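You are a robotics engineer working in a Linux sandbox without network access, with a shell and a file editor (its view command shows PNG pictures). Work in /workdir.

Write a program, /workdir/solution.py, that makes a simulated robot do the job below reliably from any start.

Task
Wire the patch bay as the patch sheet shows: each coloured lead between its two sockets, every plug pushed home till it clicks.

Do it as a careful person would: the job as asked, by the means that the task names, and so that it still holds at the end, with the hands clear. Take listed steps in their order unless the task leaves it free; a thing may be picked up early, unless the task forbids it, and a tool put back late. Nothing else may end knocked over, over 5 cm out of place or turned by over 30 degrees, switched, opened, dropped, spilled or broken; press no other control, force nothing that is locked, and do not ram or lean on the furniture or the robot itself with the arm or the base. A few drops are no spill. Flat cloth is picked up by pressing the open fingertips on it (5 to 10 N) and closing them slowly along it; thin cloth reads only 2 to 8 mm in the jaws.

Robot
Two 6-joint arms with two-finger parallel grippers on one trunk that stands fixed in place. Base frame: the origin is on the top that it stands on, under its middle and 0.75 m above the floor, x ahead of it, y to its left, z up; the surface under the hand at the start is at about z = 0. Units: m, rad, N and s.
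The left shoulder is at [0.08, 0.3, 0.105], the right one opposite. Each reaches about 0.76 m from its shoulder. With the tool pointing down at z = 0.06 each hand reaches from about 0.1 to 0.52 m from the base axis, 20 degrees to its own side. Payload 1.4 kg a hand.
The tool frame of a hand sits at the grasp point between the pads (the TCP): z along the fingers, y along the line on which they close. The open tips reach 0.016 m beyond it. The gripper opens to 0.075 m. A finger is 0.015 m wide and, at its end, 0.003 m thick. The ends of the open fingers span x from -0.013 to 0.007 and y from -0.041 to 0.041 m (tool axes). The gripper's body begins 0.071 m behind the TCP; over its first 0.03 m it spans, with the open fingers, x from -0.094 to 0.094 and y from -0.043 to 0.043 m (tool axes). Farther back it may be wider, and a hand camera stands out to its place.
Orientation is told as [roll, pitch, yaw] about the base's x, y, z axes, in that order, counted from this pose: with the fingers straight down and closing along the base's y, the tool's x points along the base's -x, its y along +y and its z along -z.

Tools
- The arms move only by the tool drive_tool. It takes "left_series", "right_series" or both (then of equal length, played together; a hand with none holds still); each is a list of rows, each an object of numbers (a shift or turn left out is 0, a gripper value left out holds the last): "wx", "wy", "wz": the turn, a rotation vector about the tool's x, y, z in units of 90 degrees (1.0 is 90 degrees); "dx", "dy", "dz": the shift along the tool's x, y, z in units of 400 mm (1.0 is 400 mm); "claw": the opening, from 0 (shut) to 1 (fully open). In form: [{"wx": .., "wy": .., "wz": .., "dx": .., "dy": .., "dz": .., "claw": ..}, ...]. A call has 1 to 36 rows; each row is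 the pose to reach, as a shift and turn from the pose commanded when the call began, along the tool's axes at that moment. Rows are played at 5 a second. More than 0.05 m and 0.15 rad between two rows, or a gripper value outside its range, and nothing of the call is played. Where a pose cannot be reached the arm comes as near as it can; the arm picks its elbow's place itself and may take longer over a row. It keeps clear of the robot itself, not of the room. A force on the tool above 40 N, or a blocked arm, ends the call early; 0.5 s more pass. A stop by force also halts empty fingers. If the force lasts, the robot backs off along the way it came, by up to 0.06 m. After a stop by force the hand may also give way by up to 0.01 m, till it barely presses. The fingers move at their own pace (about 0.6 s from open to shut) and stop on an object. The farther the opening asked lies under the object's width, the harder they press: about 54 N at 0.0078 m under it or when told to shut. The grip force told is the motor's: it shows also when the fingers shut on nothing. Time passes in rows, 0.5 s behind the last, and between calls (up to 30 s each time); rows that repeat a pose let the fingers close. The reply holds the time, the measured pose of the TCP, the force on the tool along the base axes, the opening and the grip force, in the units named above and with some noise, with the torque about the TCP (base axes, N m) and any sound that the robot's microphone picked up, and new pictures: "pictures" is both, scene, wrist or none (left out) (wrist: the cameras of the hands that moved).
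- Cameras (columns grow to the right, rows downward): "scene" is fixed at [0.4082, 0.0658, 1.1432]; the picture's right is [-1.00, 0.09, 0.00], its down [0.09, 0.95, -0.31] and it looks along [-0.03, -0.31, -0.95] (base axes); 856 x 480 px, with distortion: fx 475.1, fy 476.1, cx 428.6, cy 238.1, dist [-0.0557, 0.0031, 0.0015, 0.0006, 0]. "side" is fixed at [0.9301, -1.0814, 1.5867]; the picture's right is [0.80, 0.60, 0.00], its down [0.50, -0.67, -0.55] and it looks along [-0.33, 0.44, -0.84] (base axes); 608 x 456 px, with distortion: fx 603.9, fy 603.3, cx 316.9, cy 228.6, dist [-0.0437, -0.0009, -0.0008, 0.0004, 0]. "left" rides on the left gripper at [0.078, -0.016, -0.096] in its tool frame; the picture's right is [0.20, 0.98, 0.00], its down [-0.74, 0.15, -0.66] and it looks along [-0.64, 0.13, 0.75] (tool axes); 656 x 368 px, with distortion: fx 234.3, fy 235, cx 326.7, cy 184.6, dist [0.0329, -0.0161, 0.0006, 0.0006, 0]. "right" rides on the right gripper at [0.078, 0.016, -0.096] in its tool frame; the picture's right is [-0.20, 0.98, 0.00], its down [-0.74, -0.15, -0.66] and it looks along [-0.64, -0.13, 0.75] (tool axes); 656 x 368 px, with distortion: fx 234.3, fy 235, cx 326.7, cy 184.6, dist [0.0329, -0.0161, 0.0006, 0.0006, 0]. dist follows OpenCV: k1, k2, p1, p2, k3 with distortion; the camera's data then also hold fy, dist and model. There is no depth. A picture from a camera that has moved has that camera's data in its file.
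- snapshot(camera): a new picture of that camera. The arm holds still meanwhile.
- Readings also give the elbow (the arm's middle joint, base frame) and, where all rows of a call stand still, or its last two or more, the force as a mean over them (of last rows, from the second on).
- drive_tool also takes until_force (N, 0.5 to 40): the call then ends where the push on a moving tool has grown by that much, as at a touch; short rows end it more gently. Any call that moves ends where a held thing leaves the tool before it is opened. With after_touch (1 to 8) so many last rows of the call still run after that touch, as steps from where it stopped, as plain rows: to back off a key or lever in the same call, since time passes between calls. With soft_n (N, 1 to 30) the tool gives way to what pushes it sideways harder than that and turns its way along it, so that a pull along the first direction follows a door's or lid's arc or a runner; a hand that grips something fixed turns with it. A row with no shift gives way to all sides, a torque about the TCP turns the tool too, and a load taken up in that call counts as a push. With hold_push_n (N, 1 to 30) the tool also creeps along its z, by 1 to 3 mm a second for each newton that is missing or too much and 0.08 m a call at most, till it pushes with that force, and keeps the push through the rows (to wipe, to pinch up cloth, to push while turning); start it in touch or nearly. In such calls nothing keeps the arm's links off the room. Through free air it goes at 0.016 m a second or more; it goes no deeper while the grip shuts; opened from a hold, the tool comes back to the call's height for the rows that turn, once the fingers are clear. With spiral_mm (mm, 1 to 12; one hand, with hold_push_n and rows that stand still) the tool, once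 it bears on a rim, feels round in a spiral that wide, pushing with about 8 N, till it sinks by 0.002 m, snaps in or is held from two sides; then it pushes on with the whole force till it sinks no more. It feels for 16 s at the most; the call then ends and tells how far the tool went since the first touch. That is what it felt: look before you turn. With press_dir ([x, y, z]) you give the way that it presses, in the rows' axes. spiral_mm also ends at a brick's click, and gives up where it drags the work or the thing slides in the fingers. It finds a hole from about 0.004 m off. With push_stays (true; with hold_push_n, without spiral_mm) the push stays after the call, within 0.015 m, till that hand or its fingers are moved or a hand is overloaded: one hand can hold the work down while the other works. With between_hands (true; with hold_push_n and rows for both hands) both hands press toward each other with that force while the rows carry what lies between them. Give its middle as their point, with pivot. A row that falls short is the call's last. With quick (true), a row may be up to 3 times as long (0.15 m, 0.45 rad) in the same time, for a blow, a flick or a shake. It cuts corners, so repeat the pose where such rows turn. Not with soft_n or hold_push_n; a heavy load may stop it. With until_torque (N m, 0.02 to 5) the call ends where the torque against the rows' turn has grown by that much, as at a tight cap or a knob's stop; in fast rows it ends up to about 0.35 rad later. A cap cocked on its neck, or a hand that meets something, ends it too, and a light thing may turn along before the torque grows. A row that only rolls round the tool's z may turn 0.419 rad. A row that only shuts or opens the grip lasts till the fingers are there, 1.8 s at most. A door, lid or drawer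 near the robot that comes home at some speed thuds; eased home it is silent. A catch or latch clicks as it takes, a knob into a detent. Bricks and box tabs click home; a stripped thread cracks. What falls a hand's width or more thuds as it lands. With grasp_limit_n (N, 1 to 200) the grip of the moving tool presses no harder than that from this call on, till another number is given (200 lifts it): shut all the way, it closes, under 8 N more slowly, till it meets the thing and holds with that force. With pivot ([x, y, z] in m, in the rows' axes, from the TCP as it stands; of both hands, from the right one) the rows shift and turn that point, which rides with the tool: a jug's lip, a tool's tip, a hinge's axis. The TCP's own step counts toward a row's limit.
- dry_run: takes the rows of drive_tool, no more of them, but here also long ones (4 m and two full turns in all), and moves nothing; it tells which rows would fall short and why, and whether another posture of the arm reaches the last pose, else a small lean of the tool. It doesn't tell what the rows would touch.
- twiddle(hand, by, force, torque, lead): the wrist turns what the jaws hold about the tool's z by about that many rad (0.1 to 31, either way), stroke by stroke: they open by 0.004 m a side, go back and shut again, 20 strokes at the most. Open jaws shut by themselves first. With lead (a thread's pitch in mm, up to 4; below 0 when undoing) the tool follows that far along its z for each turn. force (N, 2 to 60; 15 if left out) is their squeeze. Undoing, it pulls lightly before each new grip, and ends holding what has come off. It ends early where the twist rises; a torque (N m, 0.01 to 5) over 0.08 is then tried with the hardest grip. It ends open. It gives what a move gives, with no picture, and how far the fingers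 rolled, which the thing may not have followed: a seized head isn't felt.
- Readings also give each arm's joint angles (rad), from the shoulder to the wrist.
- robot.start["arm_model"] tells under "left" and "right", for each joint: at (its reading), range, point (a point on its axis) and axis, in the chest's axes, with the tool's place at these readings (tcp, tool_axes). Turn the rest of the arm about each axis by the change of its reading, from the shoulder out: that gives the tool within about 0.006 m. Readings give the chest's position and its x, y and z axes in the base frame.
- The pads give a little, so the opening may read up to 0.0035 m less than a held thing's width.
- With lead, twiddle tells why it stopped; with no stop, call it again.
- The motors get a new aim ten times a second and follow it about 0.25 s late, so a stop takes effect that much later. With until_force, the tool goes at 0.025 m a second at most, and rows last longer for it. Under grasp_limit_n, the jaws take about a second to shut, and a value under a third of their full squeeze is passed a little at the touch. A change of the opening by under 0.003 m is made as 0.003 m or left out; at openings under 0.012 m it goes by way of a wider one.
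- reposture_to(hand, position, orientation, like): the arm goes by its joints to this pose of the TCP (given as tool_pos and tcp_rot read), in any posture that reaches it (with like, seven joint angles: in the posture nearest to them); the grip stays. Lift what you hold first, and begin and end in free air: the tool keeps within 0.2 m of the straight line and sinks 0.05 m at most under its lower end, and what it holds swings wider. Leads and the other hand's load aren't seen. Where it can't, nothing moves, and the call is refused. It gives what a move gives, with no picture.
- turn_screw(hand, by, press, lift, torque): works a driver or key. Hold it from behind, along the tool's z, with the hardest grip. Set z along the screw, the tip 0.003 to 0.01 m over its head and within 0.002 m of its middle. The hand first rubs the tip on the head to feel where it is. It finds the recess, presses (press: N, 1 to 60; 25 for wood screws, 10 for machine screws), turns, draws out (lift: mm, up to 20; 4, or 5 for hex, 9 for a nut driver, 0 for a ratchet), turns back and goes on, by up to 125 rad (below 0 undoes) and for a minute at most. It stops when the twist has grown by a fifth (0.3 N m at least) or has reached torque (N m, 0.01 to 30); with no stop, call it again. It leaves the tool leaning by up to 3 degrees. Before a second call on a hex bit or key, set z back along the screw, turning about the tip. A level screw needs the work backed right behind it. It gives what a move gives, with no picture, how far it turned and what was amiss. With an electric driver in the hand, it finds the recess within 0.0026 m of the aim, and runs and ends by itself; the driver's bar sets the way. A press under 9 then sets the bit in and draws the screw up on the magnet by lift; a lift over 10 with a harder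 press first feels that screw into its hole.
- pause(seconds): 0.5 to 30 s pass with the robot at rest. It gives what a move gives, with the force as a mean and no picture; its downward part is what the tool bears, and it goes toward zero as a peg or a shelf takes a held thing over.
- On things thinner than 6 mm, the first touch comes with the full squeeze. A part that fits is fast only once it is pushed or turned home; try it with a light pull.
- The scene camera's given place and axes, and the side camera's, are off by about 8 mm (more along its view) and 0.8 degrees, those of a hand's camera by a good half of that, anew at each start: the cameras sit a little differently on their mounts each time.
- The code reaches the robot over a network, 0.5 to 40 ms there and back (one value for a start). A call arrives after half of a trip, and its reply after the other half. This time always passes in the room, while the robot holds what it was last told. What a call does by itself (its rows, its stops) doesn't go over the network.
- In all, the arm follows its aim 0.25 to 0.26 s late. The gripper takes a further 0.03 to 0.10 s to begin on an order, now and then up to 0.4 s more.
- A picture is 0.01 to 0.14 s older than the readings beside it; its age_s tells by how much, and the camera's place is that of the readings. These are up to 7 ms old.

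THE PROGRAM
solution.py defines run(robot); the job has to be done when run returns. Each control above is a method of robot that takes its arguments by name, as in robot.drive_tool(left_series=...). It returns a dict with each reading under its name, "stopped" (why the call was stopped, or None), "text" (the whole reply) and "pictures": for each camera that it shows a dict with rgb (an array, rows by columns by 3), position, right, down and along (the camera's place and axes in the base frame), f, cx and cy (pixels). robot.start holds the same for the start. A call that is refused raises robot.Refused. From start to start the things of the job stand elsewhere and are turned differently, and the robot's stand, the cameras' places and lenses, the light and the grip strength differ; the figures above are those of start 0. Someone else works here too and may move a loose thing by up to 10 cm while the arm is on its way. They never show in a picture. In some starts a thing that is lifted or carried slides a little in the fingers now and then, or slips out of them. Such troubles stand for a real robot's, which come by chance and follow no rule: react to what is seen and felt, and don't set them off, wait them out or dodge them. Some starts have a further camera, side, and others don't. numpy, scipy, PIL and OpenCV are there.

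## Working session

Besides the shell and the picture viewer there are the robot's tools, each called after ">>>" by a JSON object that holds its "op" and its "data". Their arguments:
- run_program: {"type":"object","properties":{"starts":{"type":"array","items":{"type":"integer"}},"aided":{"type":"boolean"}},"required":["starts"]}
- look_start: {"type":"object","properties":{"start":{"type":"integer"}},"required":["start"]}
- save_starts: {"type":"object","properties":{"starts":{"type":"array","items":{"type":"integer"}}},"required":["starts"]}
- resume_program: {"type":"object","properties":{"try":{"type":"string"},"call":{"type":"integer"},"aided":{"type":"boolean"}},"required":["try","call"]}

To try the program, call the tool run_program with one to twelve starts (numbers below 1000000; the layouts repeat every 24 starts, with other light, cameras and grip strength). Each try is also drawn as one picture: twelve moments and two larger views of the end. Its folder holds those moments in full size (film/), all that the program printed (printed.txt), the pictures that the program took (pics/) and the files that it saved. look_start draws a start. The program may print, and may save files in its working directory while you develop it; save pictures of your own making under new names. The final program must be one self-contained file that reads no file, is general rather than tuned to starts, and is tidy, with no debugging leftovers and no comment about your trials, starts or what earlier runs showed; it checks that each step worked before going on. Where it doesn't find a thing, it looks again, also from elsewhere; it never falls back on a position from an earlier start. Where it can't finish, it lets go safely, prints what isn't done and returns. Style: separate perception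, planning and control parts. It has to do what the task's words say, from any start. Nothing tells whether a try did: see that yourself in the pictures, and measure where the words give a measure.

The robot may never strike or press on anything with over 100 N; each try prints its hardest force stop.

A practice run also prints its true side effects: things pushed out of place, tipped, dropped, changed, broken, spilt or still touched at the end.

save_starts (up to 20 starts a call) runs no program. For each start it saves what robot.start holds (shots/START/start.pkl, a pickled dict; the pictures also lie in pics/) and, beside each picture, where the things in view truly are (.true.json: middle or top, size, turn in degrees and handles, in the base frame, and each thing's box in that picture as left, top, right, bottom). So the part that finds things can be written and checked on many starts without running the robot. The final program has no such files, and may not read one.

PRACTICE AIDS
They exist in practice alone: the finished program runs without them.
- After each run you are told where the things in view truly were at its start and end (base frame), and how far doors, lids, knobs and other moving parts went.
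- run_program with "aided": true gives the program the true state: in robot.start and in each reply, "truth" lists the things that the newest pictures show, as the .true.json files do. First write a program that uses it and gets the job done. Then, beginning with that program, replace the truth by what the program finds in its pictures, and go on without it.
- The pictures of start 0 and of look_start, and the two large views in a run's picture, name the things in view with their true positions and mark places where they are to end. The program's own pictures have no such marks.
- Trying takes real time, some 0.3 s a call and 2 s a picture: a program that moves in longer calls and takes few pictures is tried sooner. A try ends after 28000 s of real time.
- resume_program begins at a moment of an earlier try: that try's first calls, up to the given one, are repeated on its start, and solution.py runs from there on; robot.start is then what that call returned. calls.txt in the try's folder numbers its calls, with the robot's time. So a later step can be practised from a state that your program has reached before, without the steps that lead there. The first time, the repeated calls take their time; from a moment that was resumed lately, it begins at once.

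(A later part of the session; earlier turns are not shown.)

```bash
cd /workdir && cat src/60_table.py src/65_wiring.py src/80_picker.py
```

```text
# =============================================================================
# Planning: moves over the table
# =============================================================================

GRIP_PLACE = -0.015
CABLE_PLACES = (-0.06, -0.085)
STEEP = -34.0


class Grasp(namedtuple("Grasp", "plug place aside heading tilt")):
    """How to take a lying lead: at which place along the plug's axis, how far to its left, and with which stance."""

    @property
    def spot(self):
        return self.plug.at(self.place) + self.aside * np.cross(self.plug.axis, UP)


def on_table(place, heading, tilt):
    """Tool pose(s) with the pads over the place and the fingertips just on the table."""
    pose = tool_at(PAD, place, heading, tilt)
    lowest = pose.to_world([[-0.011, 0, 0.016], [0.005, 0, 0.016]])[..., 2].min(axis=-1)
    return pose.shifted(-lowest[..., None] * UP)


def wrapped(degrees):
    return (degrees + 180) % 360 - 180


def sides_of(plugs):
    """For each plug of a lead, the side to which its cable bends, seen from its tip: 1 left, -1 right."""
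    if len(plugs) < 2:
        return [1]
    apart = (plugs[1].at(-0.09) - plugs[0].at(-0.09)) @ np.cross(plugs[0].axis, UP)
    return [1, -1] if apart > 0 else [-1, 1]


def finger_marks(places, along, aside=0.0, steep=True):
    """Points of the table that the fingers sweep when they close, that far left of the places, on things that lie along so."""
    lengthwise = [-0.008, 0.002, 0.012, 0.022] if steep else [-0.008, -0.002, 0.004, 0.01]
    ahead_by, left_by = grid_of(lengthwise, np.append(np.linspace(-0.008, aside - 0.016, 3), np.linspace(0.008, aside + 0.016, 3))).T[..., None]
    return places[..., None, :] + ahead_by * along[..., None, :] + left_by * np.cross(UP, along)[..., None, :]


def lead_marks(places, along, side):
    """Points of the table under a lead in its shape of rest, given where one plug is taken and its partner's side."""
    legs = grid_of(np.arange(-0.045, 0.11, 0.012), [0.0, PLUG_SPACING])
    bend = [(0.108 + 0.024 * np.sin(angle), 0.024 * (1 - np.cos(angle))) for angle in np.linspace(0, np.pi, 7)]
    ahead_by, aside = np.vstack([legs, bend]).T[..., None]
    return places[..., None, :] + ahead_by * along[..., None, :] + side * aside * np.cross(UP, along)[..., None, :]


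class TablePlanner:
    """Finds reachable, clear poses to look at a lead, take a plug, drag it, and stand it up.

    A plug can be set into a socket only if it was taken steeply, from beyond its cable end. The wrist
    allows that near the shoulder alone, so a lead that lies farther out is first dragged to a stage there.
    """

    def __init__(self, room):
        self.room = room
        spots = grid_of(room.bay.p[0] + np.arange(-0.13, 0.061, 0.019), room.bay.p[1] + np.arange(-0.38, 0.381, 0.019),
                        [0.0], np.arange(-70, 71, 10.0))
        spots = spots[room.gaps(spots[:, :3]) > 0.035]
        spots = spots[room.burden(on_table(spots[:, :3], spots[:, 3], STEEP), 0.012, 0.075) < np.inf]
        self.stages = spots[room.gaps(spots[:, :3] - 0.055 * ahead(spots[:, 3])) > 0.012]

    def viewpoint(self, target, heading):
        """A pose from which the hand's camera sees the target clear of the fingers."""
        tries = grid_of(np.arange(-90, 91, 15.0), np.arange(-20, 31, 10.0), [0.015, 0.035], [-0.08, 0.0, 0.08], [0.11, 0.15, 0.2])
        costs = abs(tries[:, 0] - heading) / 80 + abs(tries[:, 1]) / 30 + abs(tries[:, 2:]) @ [15.0, 7.5, 12.5]
        R = attitude(tries[:, 0], tries[:, 1])
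        poses = Pose(target - (R @ tries[:, 2:, None])[..., 0], R)
        best = self.room.choose(poses, costs, 0.02, 0.05)
        return None if best is None else poses[best]

    def steepest(self, place, heading, least):
        """The pose with the pads at the place that is tilted back as far as the wrist allows."""
        poses = tool_at(PAD, place, heading, np.arange(least, 45.0))
        return poses[int(self.room.arm.posture(poses, 0.05)[1].argmax())]

    def grasp(self, holds, plugs, clutter, about=None):
        """The best way to take one of the holds (plug, place, handicap), with room for the fingers. None if there is none.

        Where the hand is over the plug already, about is its heading, and it has to stay near that.
        """
        grasps, costs = [], []
        for (plug, place, handicap), aside, steep in product(holds, (0.0, -0.0035, 0.0035, -0.007, 0.007), (True, False)):
            marks = finger_marks(plug.at(place), -plug.axis, aside, steep)
            gaps = np.min([clutter.gaps(marks)] + [other.gaps(marks, -0.07) - 0.005 for other in plugs if other is not plug], axis=0)
            burden = handicap + 2000 * abs(aside) + 300 * np.mean(gaps < 0.0005) ** 0.3 + 25 * np.mean(gaps < 0.005) ** 0.3
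            for skew, tilt in product((0, -9, 9, 180), (STEEP, STEEP + 1.5, STEEP + 3, -22) if steep else (-10, 0, 15, 30)):
                heading = wrapped(heading_of(-plug.axis) + skew)
                if about is None or abs(wrapped(heading - about)) < 50:
                    grasps.append(Grasp(plug, place, aside, heading, tilt))
                    costs.append(burden + abs(skew) + 0.4 * (tilt - STEEP) + 15 * (tilt > STEEP + 3))
        if not grasps:
            return None
        poses = on_table(*map(np.array, zip(*[(grasp.spot, grasp.heading, grasp.tilt) for grasp in grasps])))
        best = self.room.choose(poses, np.array(costs) / 20, *((0.005, 0.05) if about is None else (0.002, 0.04)))
        return None if best is None else grasps[best]

    def drag(self, pose, plug, side, clutter, least):
        """Poses that drag the lead in the jaws to a stage, or that at least turn it toward one."""
        start, place = pose.to_world(PAD) * [1, 1, 0], plug.at(GRIP_PLACE) * [1, 1, 0]
        heading, tilt = stance_of(pose)
        spots, along = self.stages[:, :3], ahead(self.stages[:, 3])
        swing = wrapped(self.stages[:, 3] - heading_of(-plug.axis))
        parts = np.linspace(0, 1, 7)[1:]
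        marks, beside = lead_marks(spots, along, side), side * PLUG_SPACING * np.cross(UP, along)
        trails = place + parts[:, None] * (spots - place)[:, None]
        trails = np.concatenate([trails, trails + beside[:, None]], axis=1)
        costs = norm(spots - place) + 0.0012 * abs(swing)
        costs += 0.2 * (costs < least) + 3 * np.maximum(0.025 - self.room.gaps(spots + beside), 0)
        costs += 15 * np.maximum(0.014 - clutter.gaps(finger_marks(spots, along)).min(axis=1), 0)
        costs += 0.25 * np.sqrt(np.mean(clutter.gaps(marks) < 0.01, axis=1)) + 0.2 * np.mean(self.room.gaps(marks) < 0, axis=1)
        costs += 0.2 * np.mean(clutter.gaps(trails) < 0.015, axis=1)
        costs += 0.5 * np.maximum(side * (spots - place) @ np.cross(plug.axis, UP), 0)
        order = np.argsort(costs)[:400]
        ends = spots[order] + (start - place) @ unit(-plug.axis * [1, 1, 0]) * along[order]
        for share in (1.0, 0.6, 0.3, 0.0):
            places = start + parts[:, None] * (ends - start)[:, None]
            paths = on_table(places, heading + share * swing[order, None] * parts, tilt)
            free = (self.room.gaps(places) > 0.008).all(axis=1)
            best = self.room.choose(paths[free], costs[order][free] / 0.05, 0.002, 0.0)
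            if best is not None:
                return list(paths[free][best])
        return None

    def raising(self, pose, held, side):
        """Poses that stand the held plug upright close over the table, so that the lead keeps its shape."""
        heading, tilt = stance_of(pose)
        start = pose.to_world(held.tip)
        tries = grid_of(np.arange(-0.02, 0.2, 0.02), np.arange(-0.2, 0.21, 0.02), np.arange(-60, 61, 10.0))
        ends = start * [1, 1, 0] + np.column_stack([tries[:, :2], np.full(len(tries), 0.022)])
        partner = ends * [1, 1, 0] + 0.055 * ahead(tries[:, 2] + 90 * side)
        costs = norm(tries[:, :2] - [0.04, 0]) + 0.001 * abs(tries[:, 2] - heading)
        costs += 3 * np.maximum(0.04 - self.room.gaps(partner), 0) + 3 * np.maximum(ends[:, 0] - self.room.bay.p[0] - 0.08, 0)
        costs += 0.5 * np.maximum((ends - start) @ ahead(heading + 90 * side) - 0.015, 0)
        parts = np.array([0.3, 0.5, 0.75, 1.0])
        paths = tool_at(held.tip, start + 0.008 * UP + parts[:, None] * (ends - start)[:, None],
                        heading + parts * (tries[:, 2:] - heading), tilt + parts * (upright_tilt(held) - tilt))
        best = self.room.choose(paths, costs / 0.06, 0.008, 0.03)
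        return None if best is None else list(paths[best])

    def laying(self, held, side, clutter):
        """Poses that lower the hanging lead on a free part of the table, with its plugs apart, and tip it over there."""
        bay = self.room.bay.p
        spots = grid_of(bay[0] + np.arange(-0.14, 0.011, 0.02), bay[1] + np.arange(-0.38, 0.381, 0.02), [0.0], np.arange(-40, 41, 10.0))
        tips, headings = spots[:, :3], spots[:, 3]
        along, aside = ahead(headings), ahead(headings + 90 * side)
        grips = tips + (TIP - GRIP_PLACE) * along
        marks = lead_marks(grips, along, side)
        costs = 0.2 * norm(tips - bay) + norm(np.column_stack([grips, headings / 500])[:, None] - self.stages * [1, 1, 1, 1 / 500]).min(axis=1)
        costs += np.sqrt(np.mean(self.room.gaps(marks) < 0.035, axis=1)) + 0.4 * np.sqrt(np.mean(clutter.gaps(marks) < 0.02, axis=1))
        places = np.stack([tips + 0.025 * aside - 0.015 * along] + [tips] * 4, axis=1) + np.outer([0.11, 0.018, 0.012, 0.01, 0.01], UP)
        paths = tool_at(held.tip, places, headings[:, None], upright_tilt(held) - np.array([0, 0, 25, 50, 68]))
        best = self.room.choose(paths, costs / 0.06, 0.005, 0.03)
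        return None if best is None else list(paths[best])


def carry_pose(room, point, place, heading, tilt):
    """The reachable pose that comes nearest to having that point of the tool at the place, so turned, with no roll."""
    tries = grid_of(np.arange(0.0, 0.13, 0.015), np.arange(-100.0, 101.0, 5.0), [0.0, 5.0, 10.0])
    poses = tool_at(point, place + tries[:, :1] * ahead(heading_of(place - room.shoulder)), heading + tries[:, 1], tilt + tries[:, 2])
    return room.best_of(poses, abs(tries) @ [1000.0, 0.4, 2.0] / 30, 0.005)


def upright_tilt(held):
    """The tool's tilt at which the plug in its jaws points straight down."""
    return np.degrees(np.arctan2(held.axis[0], held.axis[2]))


# =============================================================================
# Planning: the order of the work, and moves over the bay
# =============================================================================

ROW = 6
USUAL_HEADING = -44.0


def parking_of(wiring):
    """For each colour, in the order of the work, the near socket from which its lead crosses no other."""
    return {colour: number for number, colour in enumerate(sorted(wiring, key=lambda colour: max(wiring[colour])))}


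def due_for_pressing(wiring, filled, number):
    """Whether the plug in a socket is where it belongs, and its cable spans no plug that has yet to be moved.

    The hand bends a cable down when it presses from above, and that would bar the way to such a plug.
    """
    first, last = sorted(socket % ROW for socket in wiring[filled[number]])
    spanned = [other for other in filled if first < other % ROW < last and other not in wiring[filled[other]]]
    return number in wiring[filled[number]] and (number >= ROW or not spanned)


def next_step(wiring, filled, home, left_out):
    """What to do next, as (verb, colour, sockets), or None when all is done but the leads that are left out.

    A lead can't be lowered across another one. So all leads are first set in side by side, each with one
    plug in its far socket, and then the near plugs, which the hand gets at freely, change places.
    """
    seated = Counter(filled.values())
    for number, colour in filled.items():
        if seated[colour] == 1:
            return "retrieve", colour, (number,)
    for number, colour in filled.items():
        if number not in home and due_for_pressing(wiring, filled, number):
            return "press", colour, (number,)
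        if number >= ROW and number not in wiring[colour]:
            return "shift", colour, (number, max(wiring[colour]))
    for colour, park in parking_of(wiring).items():
        if not seated[colour] and colour not in left_out:
            return "bring", colour, (park, max(wiring[colour]))
    astray = [number for number in sorted(filled, reverse=True) if number not in wiring[filled[number]]]
    spare = [number for number in range(ROW) if number not in filled]
    for number in astray:
        if min(wiring[filled[number]]) in spare:
            return "shift", filled[number], (number, min(wiring[filled[number]]))
    return ("shift", filled[astray[0]], (astray[0], spare[0])) if astray else None


def best_heading(room, place, taken, swing):
    """The heading, near the usual one plus swing, that holds an upright plug at a place clear of the room and the taken sockets."""
    headings = np.arange(-62.0, -9.0, 2.0)
    clear = room.clearance(tool_at(PAD, place * [1, 1, 0] + 0.1 * UP, headings, 53.0))
    others = room.holes[list(taken)] - place
    behind, aside = -ahead(headings) @ others.T, abs(ahead(headings + 90) @ others.T)
    half_width = np.interp(behind, [-0.012, 0.05, 0.06], [0.01, 0.027, 0.045])
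    apart = np.hypot(np.maximum(aside - half_width, 0), np.maximum(-behind - 0.012, 0)) - BARREL_RADIUS
    merit = np.minimum(clear, 0.015) + np.minimum(apart.min(axis=1, initial=1.0), 0.016) - 0.00015 * abs(headings - USUAL_HEADING - swing)
    return headings[merit.argmax()]


def ahead_of(plug, hole, heading):
    """By how many degrees a standing plug lies ahead of abreast with the hole, and to which side of it."""
    apart = plug.at(GRIP_PLACE) - hole
    aside = apart @ ahead(heading + 90)
    return np.degrees(np.arctan2(apart @ ahead(heading), abs(aside))), np.sign(aside)


def facing_heading(room, plug, hole, heading):
    """The heading near the given one from which the hand meets the loop between a standing plug and a hole squarely enough.

    Else the leading edge of a finger runs into the loop. None if the arm can't turn so far.
    """
    skew, side = ahead_of(plug, hole, heading)
    turns = np.arange(0.0, 61.0, 3.0)
    turns = turns[skew - turns < 33]
    poses = tool_at(PAD, plug.at(GRIP_PLACE) - 0.02 * ahead(heading - side * turns), heading - side * turns, 50.0)
    best = room.choose(poses, abs(skew - turns - 15) / 10, 0.004, 0.03)
    return None if best is None else heading - side * turns[best]


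def square_way(start, goal, heading):
    """Poses from the start to the goal that go sideways while they are farthest back along the heading."""
    along = (goal.to_world(PAD) - start.to_world(PAD)) @ ahead(heading)
    corner = goal.shifted(-along * ahead(heading)) if along > 0 else start.shifted(along * ahead(heading))
    return [start, corner, goal] if abs(along) > 0.008 else [start, goal]


def leans_of(plug, heading):
    """By how many degrees a standing plug's boot leans ahead, and to the right."""
    return np.degrees([np.arctan2(-plug.axis @ ahead(heading), -plug.axis[2]), np.arcsin(plug.axis @ ahead(heading + 90))])


def grasp_pose(plug, heading):
    """The pose that takes a standing plug by its barrel from behind, with the hand as far from its cable as may be."""
    forward, sideways = leans_of(plug, heading)
    tilt = np.clip(52 - forward, min(38, 59 - forward), 56)
    roll = np.sign(sideways) * np.clip(abs(sideways) - 12, 0, 22)
    R = attitude(heading, tilt)
    R = turn(np.radians(roll) * (R @ [-np.cos(np.radians(tilt + forward)), 0, np.sin(np.radians(tilt + forward))])) @ R
    return Pose.placing(PAD - [0, 0, 0.005], plug.at(GRIP_PLACE), R)


def stance_near(room, point, place, heading, tilt):
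    """The reachable, clear pose that comes nearest to having that point of the tool at the place, so turned."""
    tries = grid_of(np.arange(0, 37, 4.0), np.arange(-12, 37, 4.0), np.arange(-24, 25, 3.0))
    poses = tool_at(point, place + tries[:, :1] / 1000 * ahead(heading), heading + tries[:, 1], tilt + tries[:, 2])
    return room.best_of(poses, abs(tries) @ [1.0, 0.8, 0.7] / 6, 0.002)


def way_round(room, start, goal, taken):
    """Places for a plug's tip from over one near socket toward another, round the taken ones between them."""
    holes = room.holes[[start, goal]]
    if not any(min(start, goal) < number < max(start, goal) for number in taken):
        return []
    out = -0.032 * room.bay.R[:, 0] + 0.05 * UP
    return [holes[0] + share * (holes[1] - holes[0]) + out for share in (0.15, 0.5, 0.85)] + [holes[1] + 0.03 * UP]


def lookouts(room):
    """Poses between the robot and the bay, clear of the loops, from which the hand's camera sees the plugs."""
    return [stance_near(room, PAD, room.bay.to_world([-0.09, aside, height]), heading, 35.0)
            for aside, height, heading in ((-0.08, 0.13, -15.0), (0.0, 0.14, -10.0), (0.09, 0.11, -10.0))]


# =============================================================================
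# Control: taking a lead off the table
# =============================================================================

SLACK, NARROW, AJAR, WIDE = 0.24, 0.33, 0.38, 0.42
CARRY_HEIGHT = 0.335


def holds_barrel(hand):
    return 0.011 < hand.width < 0.0148


def hoisting(hand, room, held):
    """Poses that lift the held plug till its partner hangs clear above the other leads."""
    poses = [hand.aim]
    for height in (0.14, 0.24, CARRY_HEIGHT):
        place = poses[-1].to_world(held.tip) * [1, 1, 0] + height * UP
        poses.append(carry_pose(room, held.tip, place, stance_of(poses[-1])[0], upright_tilt(held)))
    return poses[1:]


class Picker:
    """Takes one plug of a lead and lifts it upright, with the other one hanging beside it."""

    def __init__(self, hand, room, scout):
        self.hand, self.room, self.scout = hand, room, scout
        self.planner = TablePlanner(room)
        self.clutter = None
        self.tried, self.last_seen = Counter(), {}

    def take(self, colour):
        """Lift a lead by a plug. Gives that plug in the tool's frame, and the side on which its partner hangs.

        Holds that have been tried on this lead before are the less likely to be chosen again.
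        """
        hand, tried = self.hand, self.tried
        for _ in range(7):
            plugs, self.clutter = self.scout.find_lead(self.room, self.planner, colour, self.last_seen.get(colour, []))
            sides = sides_of(plugs)
            holds = [(plug, place, 30 * (side < 0) + 120 * (place != GRIP_PLACE) - 100 * place + 100 * tried[colour, side, place])
                     for plug, side in zip(plugs, sides) for place in (GRIP_PLACE,) + CABLE_PLACES]
            grasp = self.planner.grasp(holds, plugs, self.clutter)
            if grasp is None:
                raise Trouble(f"the {colour} lead lies out of reach")
            side = sides[plugs.index(grasp.plug)]
            tried[colour, side, grasp.place] += 1
            held = self.pinch(colour, grasp)
            if held is not None and (grasp.place != GRIP_PLACE or held.axis[0] < 0):
                self.drag(held, side, 0.08)
            elif held is not None and (held := self.stand_up(colour, held, side)):
                side = self.hoist(colour, held) or side
                if holds_barrel(hand):
                    return held, side
            self.leave(colour)
        raise Trouble(f"the {colour} lead could not be picked up")

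    def hoist(self, colour, held):
        """Lift the lead clear. Tells on which side the free plug hangs: 1 left, -1 right, 0 if that isn't plain."""
        return hanging_side(self.hand.look(*hoisting(self.hand, self.room, held), step=0.035, calm=True), colour, held)

    def pinch(self, colour, grasp):
        """Close the fingers on a lying lead, after a close look. Gives its plug in the tool's frame, or None."""
        hand, planner = self.hand, self.planner
        for _ in range(3):
            before = grasp
            if norm(hand.aim.to_world(PAD) - grasp.spot) > 0.05:
                travel(hand, self.room, planner.steepest(grasp.spot + 0.06 * UP, grasp.heading, grasp.tilt), claw=AJAR)
            view = hand.look(planner.steepest(grasp.spot + 0.022 * UP, grasp.heading, grasp.tilt), step=0.02, claw=AJAR)
            plugs = self.close_look(view, colour, grasp.plug)
            grasp = plugs and planner.grasp([(plugs[0], grasp.place, 0)], plugs, self.clutter, grasp.heading)
            if not grasp:
                return None
            if norm(grasp.spot - before.spot) < 0.015 and abs(wrapped(grasp.heading - before.heading)) < 15:
                break
        self.settle(on_table(grasp.spot, grasp.heading, grasp.tilt), 0.012)
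        hand.move(claw=0, rest=2)
        caught = holds_barrel(hand) if grasp.place == GRIP_PLACE else 0.002 < hand.width < 0.0075
        return self.in_jaws(grasp.plug) if caught else None

    def settle(self, goal, height):
        """Bring the fingertips down on the table at the goal, from that height."""
        hand = self.hand
        aim = goal.shifted(np.clip(hand.aim.p - hand.pose.p, -0.003, 0.003) * [1, 1, 0])
        hand.move(aim.shifted(height * UP), aim.shifted(-0.002 * UP), step=0.008, rest=1)
        error = np.clip(goal.to_world(PAD) - hand.pose.to_world(PAD), -0.012, 0.012) * [1, 1, 0]
        if norm(error) > 0.005:
            hand.move(hand.aim.shifted(error + 0.006 * UP), hand.aim.shifted(error), rest=1)

    def in_jaws(self, plug):
        """A lying plug in the tool's frame, as it sits once the jaws have shut on it."""
        held = plug.moved(on_table(self.hand.pose.to_world(PAD), *stance_of(self.hand.pose)).inverse())
        return Plug(held.middle * [1, 0, 1], held.axis * [1, 0, 1])

    def close_look(self, view, colour, expected):
        """The plug that lies about as expected, then its partner if that shows close by."""
        place = expected.at(GRIP_PLACE)
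        plugs = [plug for plug in lying_plugs(view, colour, place[:2], (0.03, 0.03), 0.0) if plug.score > 0.6]
        plugs.sort(key=lambda plug: 25 * norm(plug.at(GRIP_PLACE) - place) + norm(plug.axis - expected.axis) - plug.score)
        if not plugs or norm(plugs[0].at(GRIP_PLACE) - place) > 0.035 or plugs[0].axis @ expected.axis < 0.6:
            return []
        plugs = plugs[:1] + [plug for plug in plugs[1:2] if plug.score > 0.7]
        self.room.blank_out(view)
        blank_out_hand(view, self.hand.width)
        self.clutter.update(view, plugs, 0.25)
        return plugs

    def stand_up(self, colour, held, side):
        """Drag the plug in the jaws to where it is clear and can be held steeply, and stand it up. Gives it as it sits, or None."""
        hand = self.hand
        for attempt in range(4):
            plug = held.moved(hand.pose)
            crossed = attempt < 2 and self.clutter.gaps(lead_marks(plug.at(GRIP_PLACE), -plug.axis, side))[6:].min() < 0.002
            raising = 48 < upright_tilt(held) < 60.5 and not crossed and self.planner.raising(hand.pose, held, side)
            if raising:
                way = [hand.pose.shifted(0.002 * UP), hand.pose.shifted(0.008 * UP), *raising]
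                view = hand.look(*way[1:], step=0.02, angle_step=0.1)
                if not holds_barrel(hand):
                    return None
                held = held_plug([view], colour, held, 0.004)
                if abs((PAD - held.middle) @ held.axis - GRIP_PLACE) < 0.012 and 42 < upright_tilt(held) < 62:
                    return held
                hand.move(*way[::-1], step=0.02, angle_step=0.1)
            elif not self.drag(held, side, 0.08 if crossed else 0.02):
                return None
            if not (held := self.swivel(colour, held)):
                return None
        return None

    def drag(self, held, side, least):
        """Drag the held lead toward a stage. Tells whether it came along."""
        hand = self.hand
        path = self.planner.drag(hand.pose, held.moved(hand.pose), side, self.clutter, least)
        if path:
            hand.move(*(pose.shifted(0.009 * UP) for pose in [hand.pose] + path), path[-1].shifted(0.002 * UP),
                      step=0.015, angle_step=0.08)
        return bool(path) and hand.width > 0.002

    def swivel(self, colour, held):
        """Slacken the grip on the lying plug, tilt the hand back round it, and grip again. Gives the plug as it sits, or None."""
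        hand, (heading, _) = self.hand, stance_of(self.hand.pose)
        plug = held.moved(hand.pose)
        plug = Plug.through(plug.at(GRIP_PLACE) * [1, 1, 0] + BARREL_RADIUS * UP, GRIP_PLACE, plug.axis * [1, 1, 0])
        _, tilt = stance_of(self.planner.steepest(plug.at(GRIP_PLACE), heading, STEEP))
        hand.move(claw=SLACK, rest=1)
        view = hand.look(on_table(plug.at(GRIP_PLACE), heading, tilt).shifted(0.003 * UP), step=0.015, angle_step=0.12)
        for seen in self.close_look(view, colour, plug):
            if abs(view.tool.to_own(seen.at(GRIP_PLACE))[1]) < 0.006:
                plug = seen
        self.settle(on_table(plug.at(GRIP_PLACE), heading, tilt), 0.002)
        hand.move(claw=0, rest=2)
        return self.in_jaws(plug) if holds_barrel(hand) else None

    def let_go(self):
        """Open the fingers, and rise from the table."""
        hand = self.hand
        hand.move(claw=AJAR, rest=1)
        heading, tilt = stance_of(hand.aim)
        place = hand.aim.to_world(PAD)
        if place[2] < 0.05:
            hand.move(*(self.planner.steepest(place * [1, 1, 0] + height * UP, heading, tilt) for height in (0.03, 0.07)), step=0.025)

    def leave(self, colour):
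        """Let go of a lead on the table, and note where."""
        self.last_seen[colour] = [self.hand.pose.to_world(PAD) * [1, 1, 0]]
        self.let_go()

    def lay_down(self, colour, held, side):
        """Put the hanging lead back on the table."""
        hand, way = self.hand, self.planner.laying(held, side, self.clutter)
        if way is None:
            raise Trouble("there is no room on the table to lay a lead down")
        place = way[0].to_world(held.tip) * [1, 1, 0]
        hand.move(*(carry_pose(self.room, held.tip, place + height * UP, *stance_of(way[0])) for height in (CARRY_HEIGHT, 0.24, 0.17)),
                  step=0.03, calm=True)
        hand.move(*way, step=0.02, angle_step=0.1)
        self.leave(colour)
```

```bash
cd /workdir && cat src/70_hand.py src/75_scout.py src/55_room.py
```

```text
# =============================================================================
# Control: one hand
# =============================================================================

class Trouble(Exception):
    """A step did not work out."""


def interpolate(start, goals, step, angle_step):
    """Poses that lead from the start through the goals in steps no longer than given."""
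    poses = []
    for goal in goals:
        distance, angle = start.gap_to(goal)
        count = max(1, int(np.ceil(max(distance / step, angle / angle_step))))
        swing = rotvec_of(start.R.T @ goal.R)
        poses += [Pose(start.p + part * (goal.p - start.p), start.R @ turn(part * swing))
                  for part in np.arange(1, count + 1) / count]
        start = goal
    return poses


def calmed(path, rows=4):
    """The path averaged over one swing of a hanging plug, so that it leaves the plug still."""
    path = path[:1] * (rows - 2) + path + path[-1:] * (rows - 1)
    parts = [Pose.stack(path[i:i + rows]) for i in range(len(path) - rows + 1)]
    return [Pose(part.p.mean(axis=0), Rotation.from_matrix(part.R).mean().as_matrix()) for part in parts]


class Hand:
    """Drives one arm. Goals are true poses of the tool; the arm model turns them into commands."""

    MOST_ROWS = 36

    def __init__(self, robot, side):
        self.robot, self.side = robot, side
        self.arm = Arm(robot.start, side)
        self.reply = robot.start
        self.command = self.reading
        self.heard = ""

    def read(self, name):
        return self.reply[f"{self.side}_{name}"]

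    @property
    def angles(self):
        return np.array(self.read("joint angles"))[JOINTS]

    @property
    def reading(self):
        return Pose(self.read("tool_pos"), Rotation.from_euler("xyz", self.read("tcp_rot")).as_matrix() @ FINGERS_DOWN)

    @property
    def pose(self):
        """Where the tool truly is."""
        return self.arm.correction(self.angles) @ self.reading

    @property
    def aim(self):
        """Where the tool would truly come to rest in free air."""
        return self.arm.correction(self.angles) @ self.command

    @property
    def width(self):
        return self.read("width")

    @property
    def snagged(self):
        """Whether something has stopped the last move, or keeps the hand well off its aim."""
        return bool(self.reply.get("stopped")) or norm(self.command.p - self.reading.p) > 0.013

    def move(self, *goals, step=0.04, angle_step=0.13, rest=0, claw=None, calm=False, **options):
        """Go through the goals, then rest for some rows. Tells whether no stop came between."""
        path = interpolate(self.aim, goals, step, angle_step) if goals else []
        path = calmed([self.aim] + path) if calm else path
        readings = list(self.arm.reading_for(Pose.stack(path))) if path else []
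        readings = interpolate(self.command, readings, 0.048, 0.145) if path else [self.command]
        readings += readings[-1:] * rest
        pictures = options.pop("pictures", "none")
        while readings:
            part, readings = readings[:self.MOST_ROWS], readings[self.MOST_ROWS:]
            if not self.play(part, claw, pictures="none" if readings else pictures, **options):
                return False
        return True

    def play(self, readings, claw, **options):
        rows = []
        for reading in readings:
            own = self.command.inverse() @ reading
            values = np.concatenate([own.p / 0.4, rotvec_of(own.R) / (np.pi / 2)])
            rows.append(dict(zip(("dx", "dy", "dz", "wx", "wy", "wz"), values.tolist())))
            if claw is not None:
                rows[-1]["claw"] = float(claw)
        self.reply = self.robot.drive_tool(**{f"{self.side}_series": rows}, **options)
        self.heard += str(self.reply.get("heard") or "")
        short = re.search(r"row (\d+): .*?short by ([\d.]+) m and ([\d.]+) rad", self.reply["text"])
        whole = not self.reply["stopped"] and not short
        if whole:
            self.command = readings[-1]
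        elif not self.reply["stopped"]:
            before, row = ([self.command] + readings)[int(short[1]) - 1:int(short[1]) + 1]
            line = Pose.stack([before] + interpolate(before, [row], 0.0005, 0.002))
            distance, angle = line.gap_to(row)
            self.command = line[np.argmin(abs(distance - float(short[2])) + 0.1 * abs(angle - float(short[3])))]
        else:
            self.command = self.reading
        return whole

    def look(self, *goals, **options):
        """Go through the goals and take a picture at rest."""
        self.move(*goals, **{"rest": 1, **options}, pictures="wrist")
        if self.side not in self.reply["pictures"]:
            self.move(pictures="wrist")
        return self.view()

    def view(self):
        """The hand camera's picture of the last move, with the camera's true pose."""
        view = View(self.reply["pictures"][self.side])
        view.told, view.angles = view.pose, self.angles
        view.pose = self.arm.true_camera(view.angles, view.told)
        view.tool = view.reckoned = self.pose
        return view


# =============================================================================
# Control: getting about and looking round
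# =============================================================================

TRAVEL_HEIGHT = 0.26


def overhead(room, pose):
    """The place, heading and tilt of a pose high over the given one. The heading does not wrap within the wrist's range."""
    heading, _ = stance_of(pose)
    place = pose.to_world(PAD) * [1, 1, 0] + TRAVEL_HEIGHT * UP
    bearing = heading_of(place - room.shoulder)
    tries = grid_of(np.arange(0.0, 0.2, 0.02), np.arange(-40.0, 61.0, 5.0))
    costs = 500 * tries[:, 0] + abs(tries[:, 1] - 20 * np.cos(np.radians(heading - bearing)))
    best = room.best_of(tool_at(PAD, place + tries[:, :1] * ahead(bearing), heading, tries[:, 1]), costs / 20, 0.02, 0.05)
    return np.append(best.to_world(PAD), [bearing + wrapped(heading - bearing), stance_of(best)[1]])


def travel(hand, room, goal, **options):
    """Go to the goal with an empty hand: straight if that is clear, else high above everything."""
    start = hand.aim
    line = Pose.stack([start] + interpolate(start, [goal], 0.02, 0.1))
    gaps = room.clearance(line, 0.04, ARCH_TOP - BAY_HEIGHT)
    way = []
    if gaps.min() < np.clip(min(gaps[0], gaps[-1]) - 0.002, 0.0, 0.015) or start.gap_to(goal)[1] > 1.2:
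        stations = np.linspace(overhead(room, start), overhead(room, goal), 5)
        stations[1:-1, 0] = np.maximum(stations[1:-1, 0], room.bay.p[0] - 0.02)
        way = list(tool_at(PAD, stations[:, :3], stations[:, 3], stations[:, 4]))
    return hand.move(*way, goal, **options)


class Scout:
    """Finds the bay, the sheet and the leads, and calibrates the arm on the way."""

    # Places of the tool (from the bay's middle, on the table), headings, tilts and rolls.
    BAY_LOOKS = ((0.02, 0.0, 0.14, 0, 5, 0), (0.02, -0.07, 0.11, 40, 5, 0), (-0.01, -0.05, 0.09, 0, 20, 15),
                 (-0.01, 0.05, 0.09, 0, 20, -15), (0.02, 0.07, 0.11, -40, 5, 0), (0.03, 0.0, 0.11, 60, 10, 0),
                 (0.03, 0.0, 0.11, -60, 10, 0), (0.0, 0.0, 0.11, 0, 10, 0))
    # Places of the tool from the foot of the sheet, headings and tilts.
    SHEET_LOOKS = ((0.16, 0.1, 0.18, -100, 30), (0.16, 0.2, 0.18, -80, 20), (0.2, 0.0, 0.2, -105, 25), (0.2, -0.1, 0.2, -115, 20))
    # Places on the table, from the bay's middle, where a lead is looked for when the scene camera doesn't show it.
    TABLE_LOOKS = ((-0.08, 0.2), (-0.08, 0.36), (0.05, 0.42), (0.05, 0.22), (0.04, -0.22), (0.07, -0.36), (-0.06, -0.22), (-0.1, 0.0))

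    def __init__(self, robot, hand):
        self.robot, self.hand = robot, hand
        self.scene_fix = Pose(np.zeros(3))
        self.overviews = []

    def scene(self):
        view = View(self.robot.snapshot(camera="scene")["pictures"]["scene"])
        view.pose = self.scene_fix @ view.pose
        return view

    def find_bay(self):
        """The bay's pose in the scene camera's picture, with the hand moved aside if it hides it."""
        hand, shoulder = self.hand, self.hand.arm.points[0]
        guess = Pose([0.3, shoulder[1], BAY_HEIGHT])
        for aside in (None, 0.3, -0.25):
            if aside is not None:
                hand.move(Pose([0.33, shoulder[1] + aside, 0.2], attitude(0, 15)))
            self.overviews.append(self.scene())
            bay, score = find_plate(self.overviews[-1], guess, 0.25, range(-30, 31, 3))
            if score > 0.45:
                return bay
        raise Trouble("the patch bay was not found")

    def calibrate(self, seen):
        """Look at the sockets from several sides. Gives the bay's true pose."""
        hand, calibration = self.hand, Calibration(self.hand.arm, seen)
        for x, y, z, heading, tilt, roll in self.BAY_LOOKS:
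            if len(calibration.sightings) == 5:
                break
            view = hand.look(Pose(calibration.bay.p * [1, 1, 0] + [x, y, z], attitude(heading, tilt, roll)), claw=1)
            sighting = survey_sockets(view, calibration.bay)
            if sighting:
                calibration.add(view, *sighting)
                calibration.fit()
        if len(calibration.sightings) < 3:
            raise Trouble("the sockets could not be made out")
        self.scene_fix = calibration.bay @ seen.inverse()
        for view in self.overviews:
            view.pose = self.scene_fix @ view.pose
        return calibration.bay

    def read_sheet(self, bay):
        """The pose of the sheet's stand, and the two sockets of each colour."""
        hand, place = self.hand, bay.p * [1, 1, 0]
        hand.move(Pose(place + [0.01, 0.3, 0.16], attitude(45, 20)))
        fits, stand = np.zeros((len(SOCKETS), len(HUES) + 1)), None
        for look in (None,) + self.SHEET_LOOKS:
            guess = stand or Pose(place + [-0.13, -0.25, 0.0])
            if look:
                pose = guess @ Pose(look[:3], attitude(*look[3:]))
                view = hand.look(*[Pose(place + [0.03, 0.0, 0.2], attitude(-30, 20))] * (look == self.SHEET_LOOKS[0]), pose, claw=0)
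                blank_out_hand(view, 0.004)
            else:
                view = self.scene()
                self.overviews.append(view)
            seen = survey_card(view, guess, (0.02, 0.025), 0) if stand else survey_card(view, guess, (0.22, 0.45), 40)
            if seen:
                stand, fits = stand or seen, fits + dot_colours(view, seen)
                if wiring_of(fits):
                    return stand, wiring_of(fits)
        raise Trouble("the patch sheet could not be read")

    def find_lead(self, room, planner, colour, hints=()):
        """The plugs of a lead that lies on the table, from close by, and a map of the other leads."""
        clutter, places = self.spot_lead(room, colour)
        targets = [*hints, *places] + [room.bay.p * [1, 1, 0] + [x, y, 0] for x, y in self.TABLE_LOOKS]
        found, looked = [], []
        while targets and not (len(found) > 1 and found[0].score > 0.82 and found[1].score > 0.8):
            target = targets.pop(0)
            if any(norm(target - place) < 0.035 for place in looked):
                continue
            looked.append(target)
            plugs = self.look_for_plugs(room, planner, colour, target, clutter)
            found = distinct(found + plugs, 0.022)
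            targets = [plug.at(GRIP_PLACE) for plug in plugs] + targets
            if found and found[0].score > 0.82:
                place, aside = found[0].at(GRIP_PLACE), np.cross(found[0].axis, UP)
                targets = [plug.at(GRIP_PLACE) for plug in found[1::-1]] + [place + 0.1 * aside, place - 0.1 * aside]
        if not found or found[0].score < 0.82:
            raise Trouble(f"the {colour} lead was not found on the table")
        return [plug for plug in found[:2] if plug.score > 0.75 * found[0].score], clutter

    def spot_lead(self, room, colour):
        """A map of the other leads, and where the scene camera shows or has shown plugs of this one."""
        views = [self.scene()] + self.overviews[::-1]
        clutter, hints = Clutter(colour, room.bay.p + [0.0, 0.06, 0.0]), []
        for view in views:
            room.blank_out(view)
            plugs = [plug for plug in lying_plugs(view, colour, room.bay.p[:2] + [0, 0.06], (0.19, 0.55))[:2] if plug.score > 0.72]
            places = [plug.at(GRIP_PLACE) for plug in plugs]
            if view is views[0]:
                clutter.update(view, plugs, 3.0)
            if len(plugs) == 2 and norm(places[0] - places[1]) < 0.12 and plugs[1].score > 0.8:
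                return clutter, [np.mean(places, axis=0)] + hints
            hints += places
        return clutter, hints

    def look_for_plugs(self, room, planner, colour, target, clutter):
        pose = planner.viewpoint(target, heading_of(target - room.shoulder) / 3)
        if pose is None:
            return []
        travel(self.hand, room, pose, claw=1)
        view = self.hand.look(rest=0)
        room.blank_out(view)
        plugs = lying_plugs(view, colour, target[:2], (0.14, 0.18))
        plugs = [plug for plug in plugs[:2] if plug.score > max(0.7, 0.75 * plugs[0].score)]
        blank_out_hand(view, self.hand.width)
        clutter.update(view, plugs, 0.3)
        return plugs


# =============================================================================
# Planning: what the hand has to keep clear of
# =============================================================================

PAD = np.array([-0.004, 0.0, 0.012])
FINGERTIP = np.array([-0.003, 0.0, 0.016])
CORNER = np.array([-0.094, 0.0, -0.071])
ARCH_TOP = 0.22
# Shares of the way from the shoulder to the elbow, and the room that the upper arm needs round them.
UPPER_ARM = np.array([(0.2, 0.052), (0.3, 0.048), (0.4, 0.044), (0.55, 0.044), (0.7, 0.044), (0.85, 0.044), (1.0, 0.048)])


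def ahead(heading_deg):
    angle = np.radians(heading_deg)
    return np.stack([np.cos(angle), np.sin(angle), np.zeros_like(angle)], -1)


def heading_of(vector):
    return np.degrees(np.arctan2(vector[..., 1], vector[..., 0]))


def stance_of(pose):
    """Heading and tilt of the tool, in degrees."""
    heading = heading_of(np.cross(pose.R[:, 1], UP))
    return heading, np.degrees(np.arctan2(pose.R[:, 2] @ ahead(heading), -pose.R[2, 2]))


def tool_at(point, place, heading, tilt):
    """The tool pose(s) with that heading and tilt that bring a point of the tool to the place."""
    return Pose.placing(point, place, attitude(heading, tilt))


def hand_spheres(width):
    """Centres and radii of spheres along the edges of the fingers, the palm and the camera, in the tool's frame."""
    spheres = [(x, side * (width / 2 + 0.003 + 0.022 * part), 0.016 - 0.087 * part, 0.0)
               for part in np.linspace(0, 1, 6) for side in (-1, 1)
               for x in np.linspace(0.007, -0.013 - 0.082 * part, 2 + round(2 * part))]
    spheres += [(x, y, z, 0.0) for x in (-0.095, -0.05, 0.0) for y in (-0.043, 0.0, 0.043) for z in (-0.071, -0.101)]
    spheres += [(0.085, 0.016, -0.105, 0.028), (0.04, 0.008, -0.115, 0.025), (0.0, 0.0, -0.13, 0.04), (0.0, 0.0, -0.19, 0.04)]
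    spheres = np.array(spheres)
    return spheres[:, :3], spheres[:, 3]


def blank_out_hand(view, width):
    """Mark the fingers and the palm in a view of the hand's own camera."""
    points, radii = hand_spheres(width)
    finger = (radii == 0) & (points[:, 2] > -0.075)
    for part in (finger & (points[:, 1] > 0), finger & (points[:, 1] < 0), (radii == 0) & (points[:, 2] < -0.07)):
        view.blank_out(view.tool.to_world(np.vstack([points[part], points[part] * [1, 0, 1] + np.sign(points[part] * [0, 1, 0]) * (width / 2 - 0.002)])))


def box_gaps(beyond):
    """How far points are from a box, given by how much they lie beyond each of its faces."""
    return norm(np.maximum(beyond, 0)) + np.minimum(beyond.max(axis=-1), 0)


class Room:
    """The bay, the sheet's stand and the robot's own trunk and shoulder, and the arm that moves among them."""

    def __init__(self, bay, stand, arm):
        self.bay, self.stand, self.arm = bay, stand, arm
        self.shoulder = arm.points[0]
        self.holes = bay.to_world(SOCKETS)

    def stand_gaps(self, points):
        x, y, z = np.moveaxis(self.stand.to_own(points), -1, 0)
        return box_gaps(np.stack([x * np.cos(CARD_LEAN) + z * np.sin(CARD_LEAN), -x - STAND_DEPTH,
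                                  abs(y) - CARD_HALF_WIDTH, z - CARD_LENGTH * np.cos(CARD_LEAN)], -1))

    def gaps(self, points, headroom=0.0):
        """How far points are from the nearest of these things; headroom makes the bay that much taller."""
        own = self.bay.to_own(points)
        bay = box_gaps(np.concatenate([abs(own[..., :2]) - BAY_HALF, own[..., 2:] - headroom], -1))
        shoulder = np.maximum(norm(points[..., :2] - self.shoulder[:2]) - 0.06, points[..., 2] - 0.135)
        return np.minimum.reduce([bay, self.stand_gaps(points), shoulder, norm(points[..., :2]) - 0.088])

    def clearance(self, poses, width=0.03, headroom=0.0):
        """How far the hand is from the nearest of these things at the pose(s)."""
        centres, radii = hand_spheres(width)
        return (self.gaps(poses.to_world(centres), headroom) - radii).min(axis=-1)

    def burden(self, poses, gap, margin):
        """By how many centimetres the upper arm is too near the sheet at the poses.

        It is infinite where the hand isn't clear by the gap, or a joint is within the margin of its limit.
        """
        burden = np.full(poses.p.shape[:-1], np.inf)
        clear = self.clearance(poses) > gap
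        if clear.any():
            joints, reached = self.arm.posture(poses[clear], margin)
            axis = joints[:, 1, None] + UPPER_ARM[:, :1] * (joints[:, 2] - joints[:, 1])[:, None]
            burden[clear] = np.where(reached, 100 * (UPPER_ARM[:, 1] - self.stand_gaps(axis)).max(axis=-1, initial=0), np.inf)
        return burden

    def choose(self, paths, costs, gap, margin):
        """The number of the path, or single pose, whose cost and worst burden add up to the least. None if none will do."""
        order, best, least = np.argsort(costs, kind="stable"), None, np.inf
        for start in range(0, len(order), 60):
            batch = order[start:start + 60]
            if costs[batch[0]] >= least:
                break
            totals = costs[batch] + self.burden(paths[batch], gap, margin).reshape(len(batch), -1).max(axis=1)
            if totals.min() < least:
                best, least = batch[totals.argmin()], totals.min()
        return best

    def best_of(self, poses, costs, gap, margin=0.03):
        """The pose that is chosen so, or else the cheapest."""
        best = self.choose(poses, costs, gap, margin)
        return poses[costs.argmin() if best is None else best]

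    def blank_out(self, view):
        """Mark the bay and the sheet in a view as no place for a lead that lies on the table."""
        box = grid_of([-1, 1], [-1, 1], [-1, 0]) * np.append(BAY_HALF - 0.002, BAY_HEIGHT)
        card = grid_of([0.005, CARD_LENGTH], [-CARD_HALF_WIDTH, CARD_HALF_WIDTH], [0])
        foot = grid_of([-1, 1], [-1, 1], [-1]) * np.append(BAY_HALF + [0.0, BAY_FOOT], BAY_HEIGHT - 0.002)
        view.blank_out(self.bay.to_world(box))
        view.blank_out(self.bay.to_world(foot))
        view.blank_out((self.stand @ CARD_FACE).to_world(card))
```

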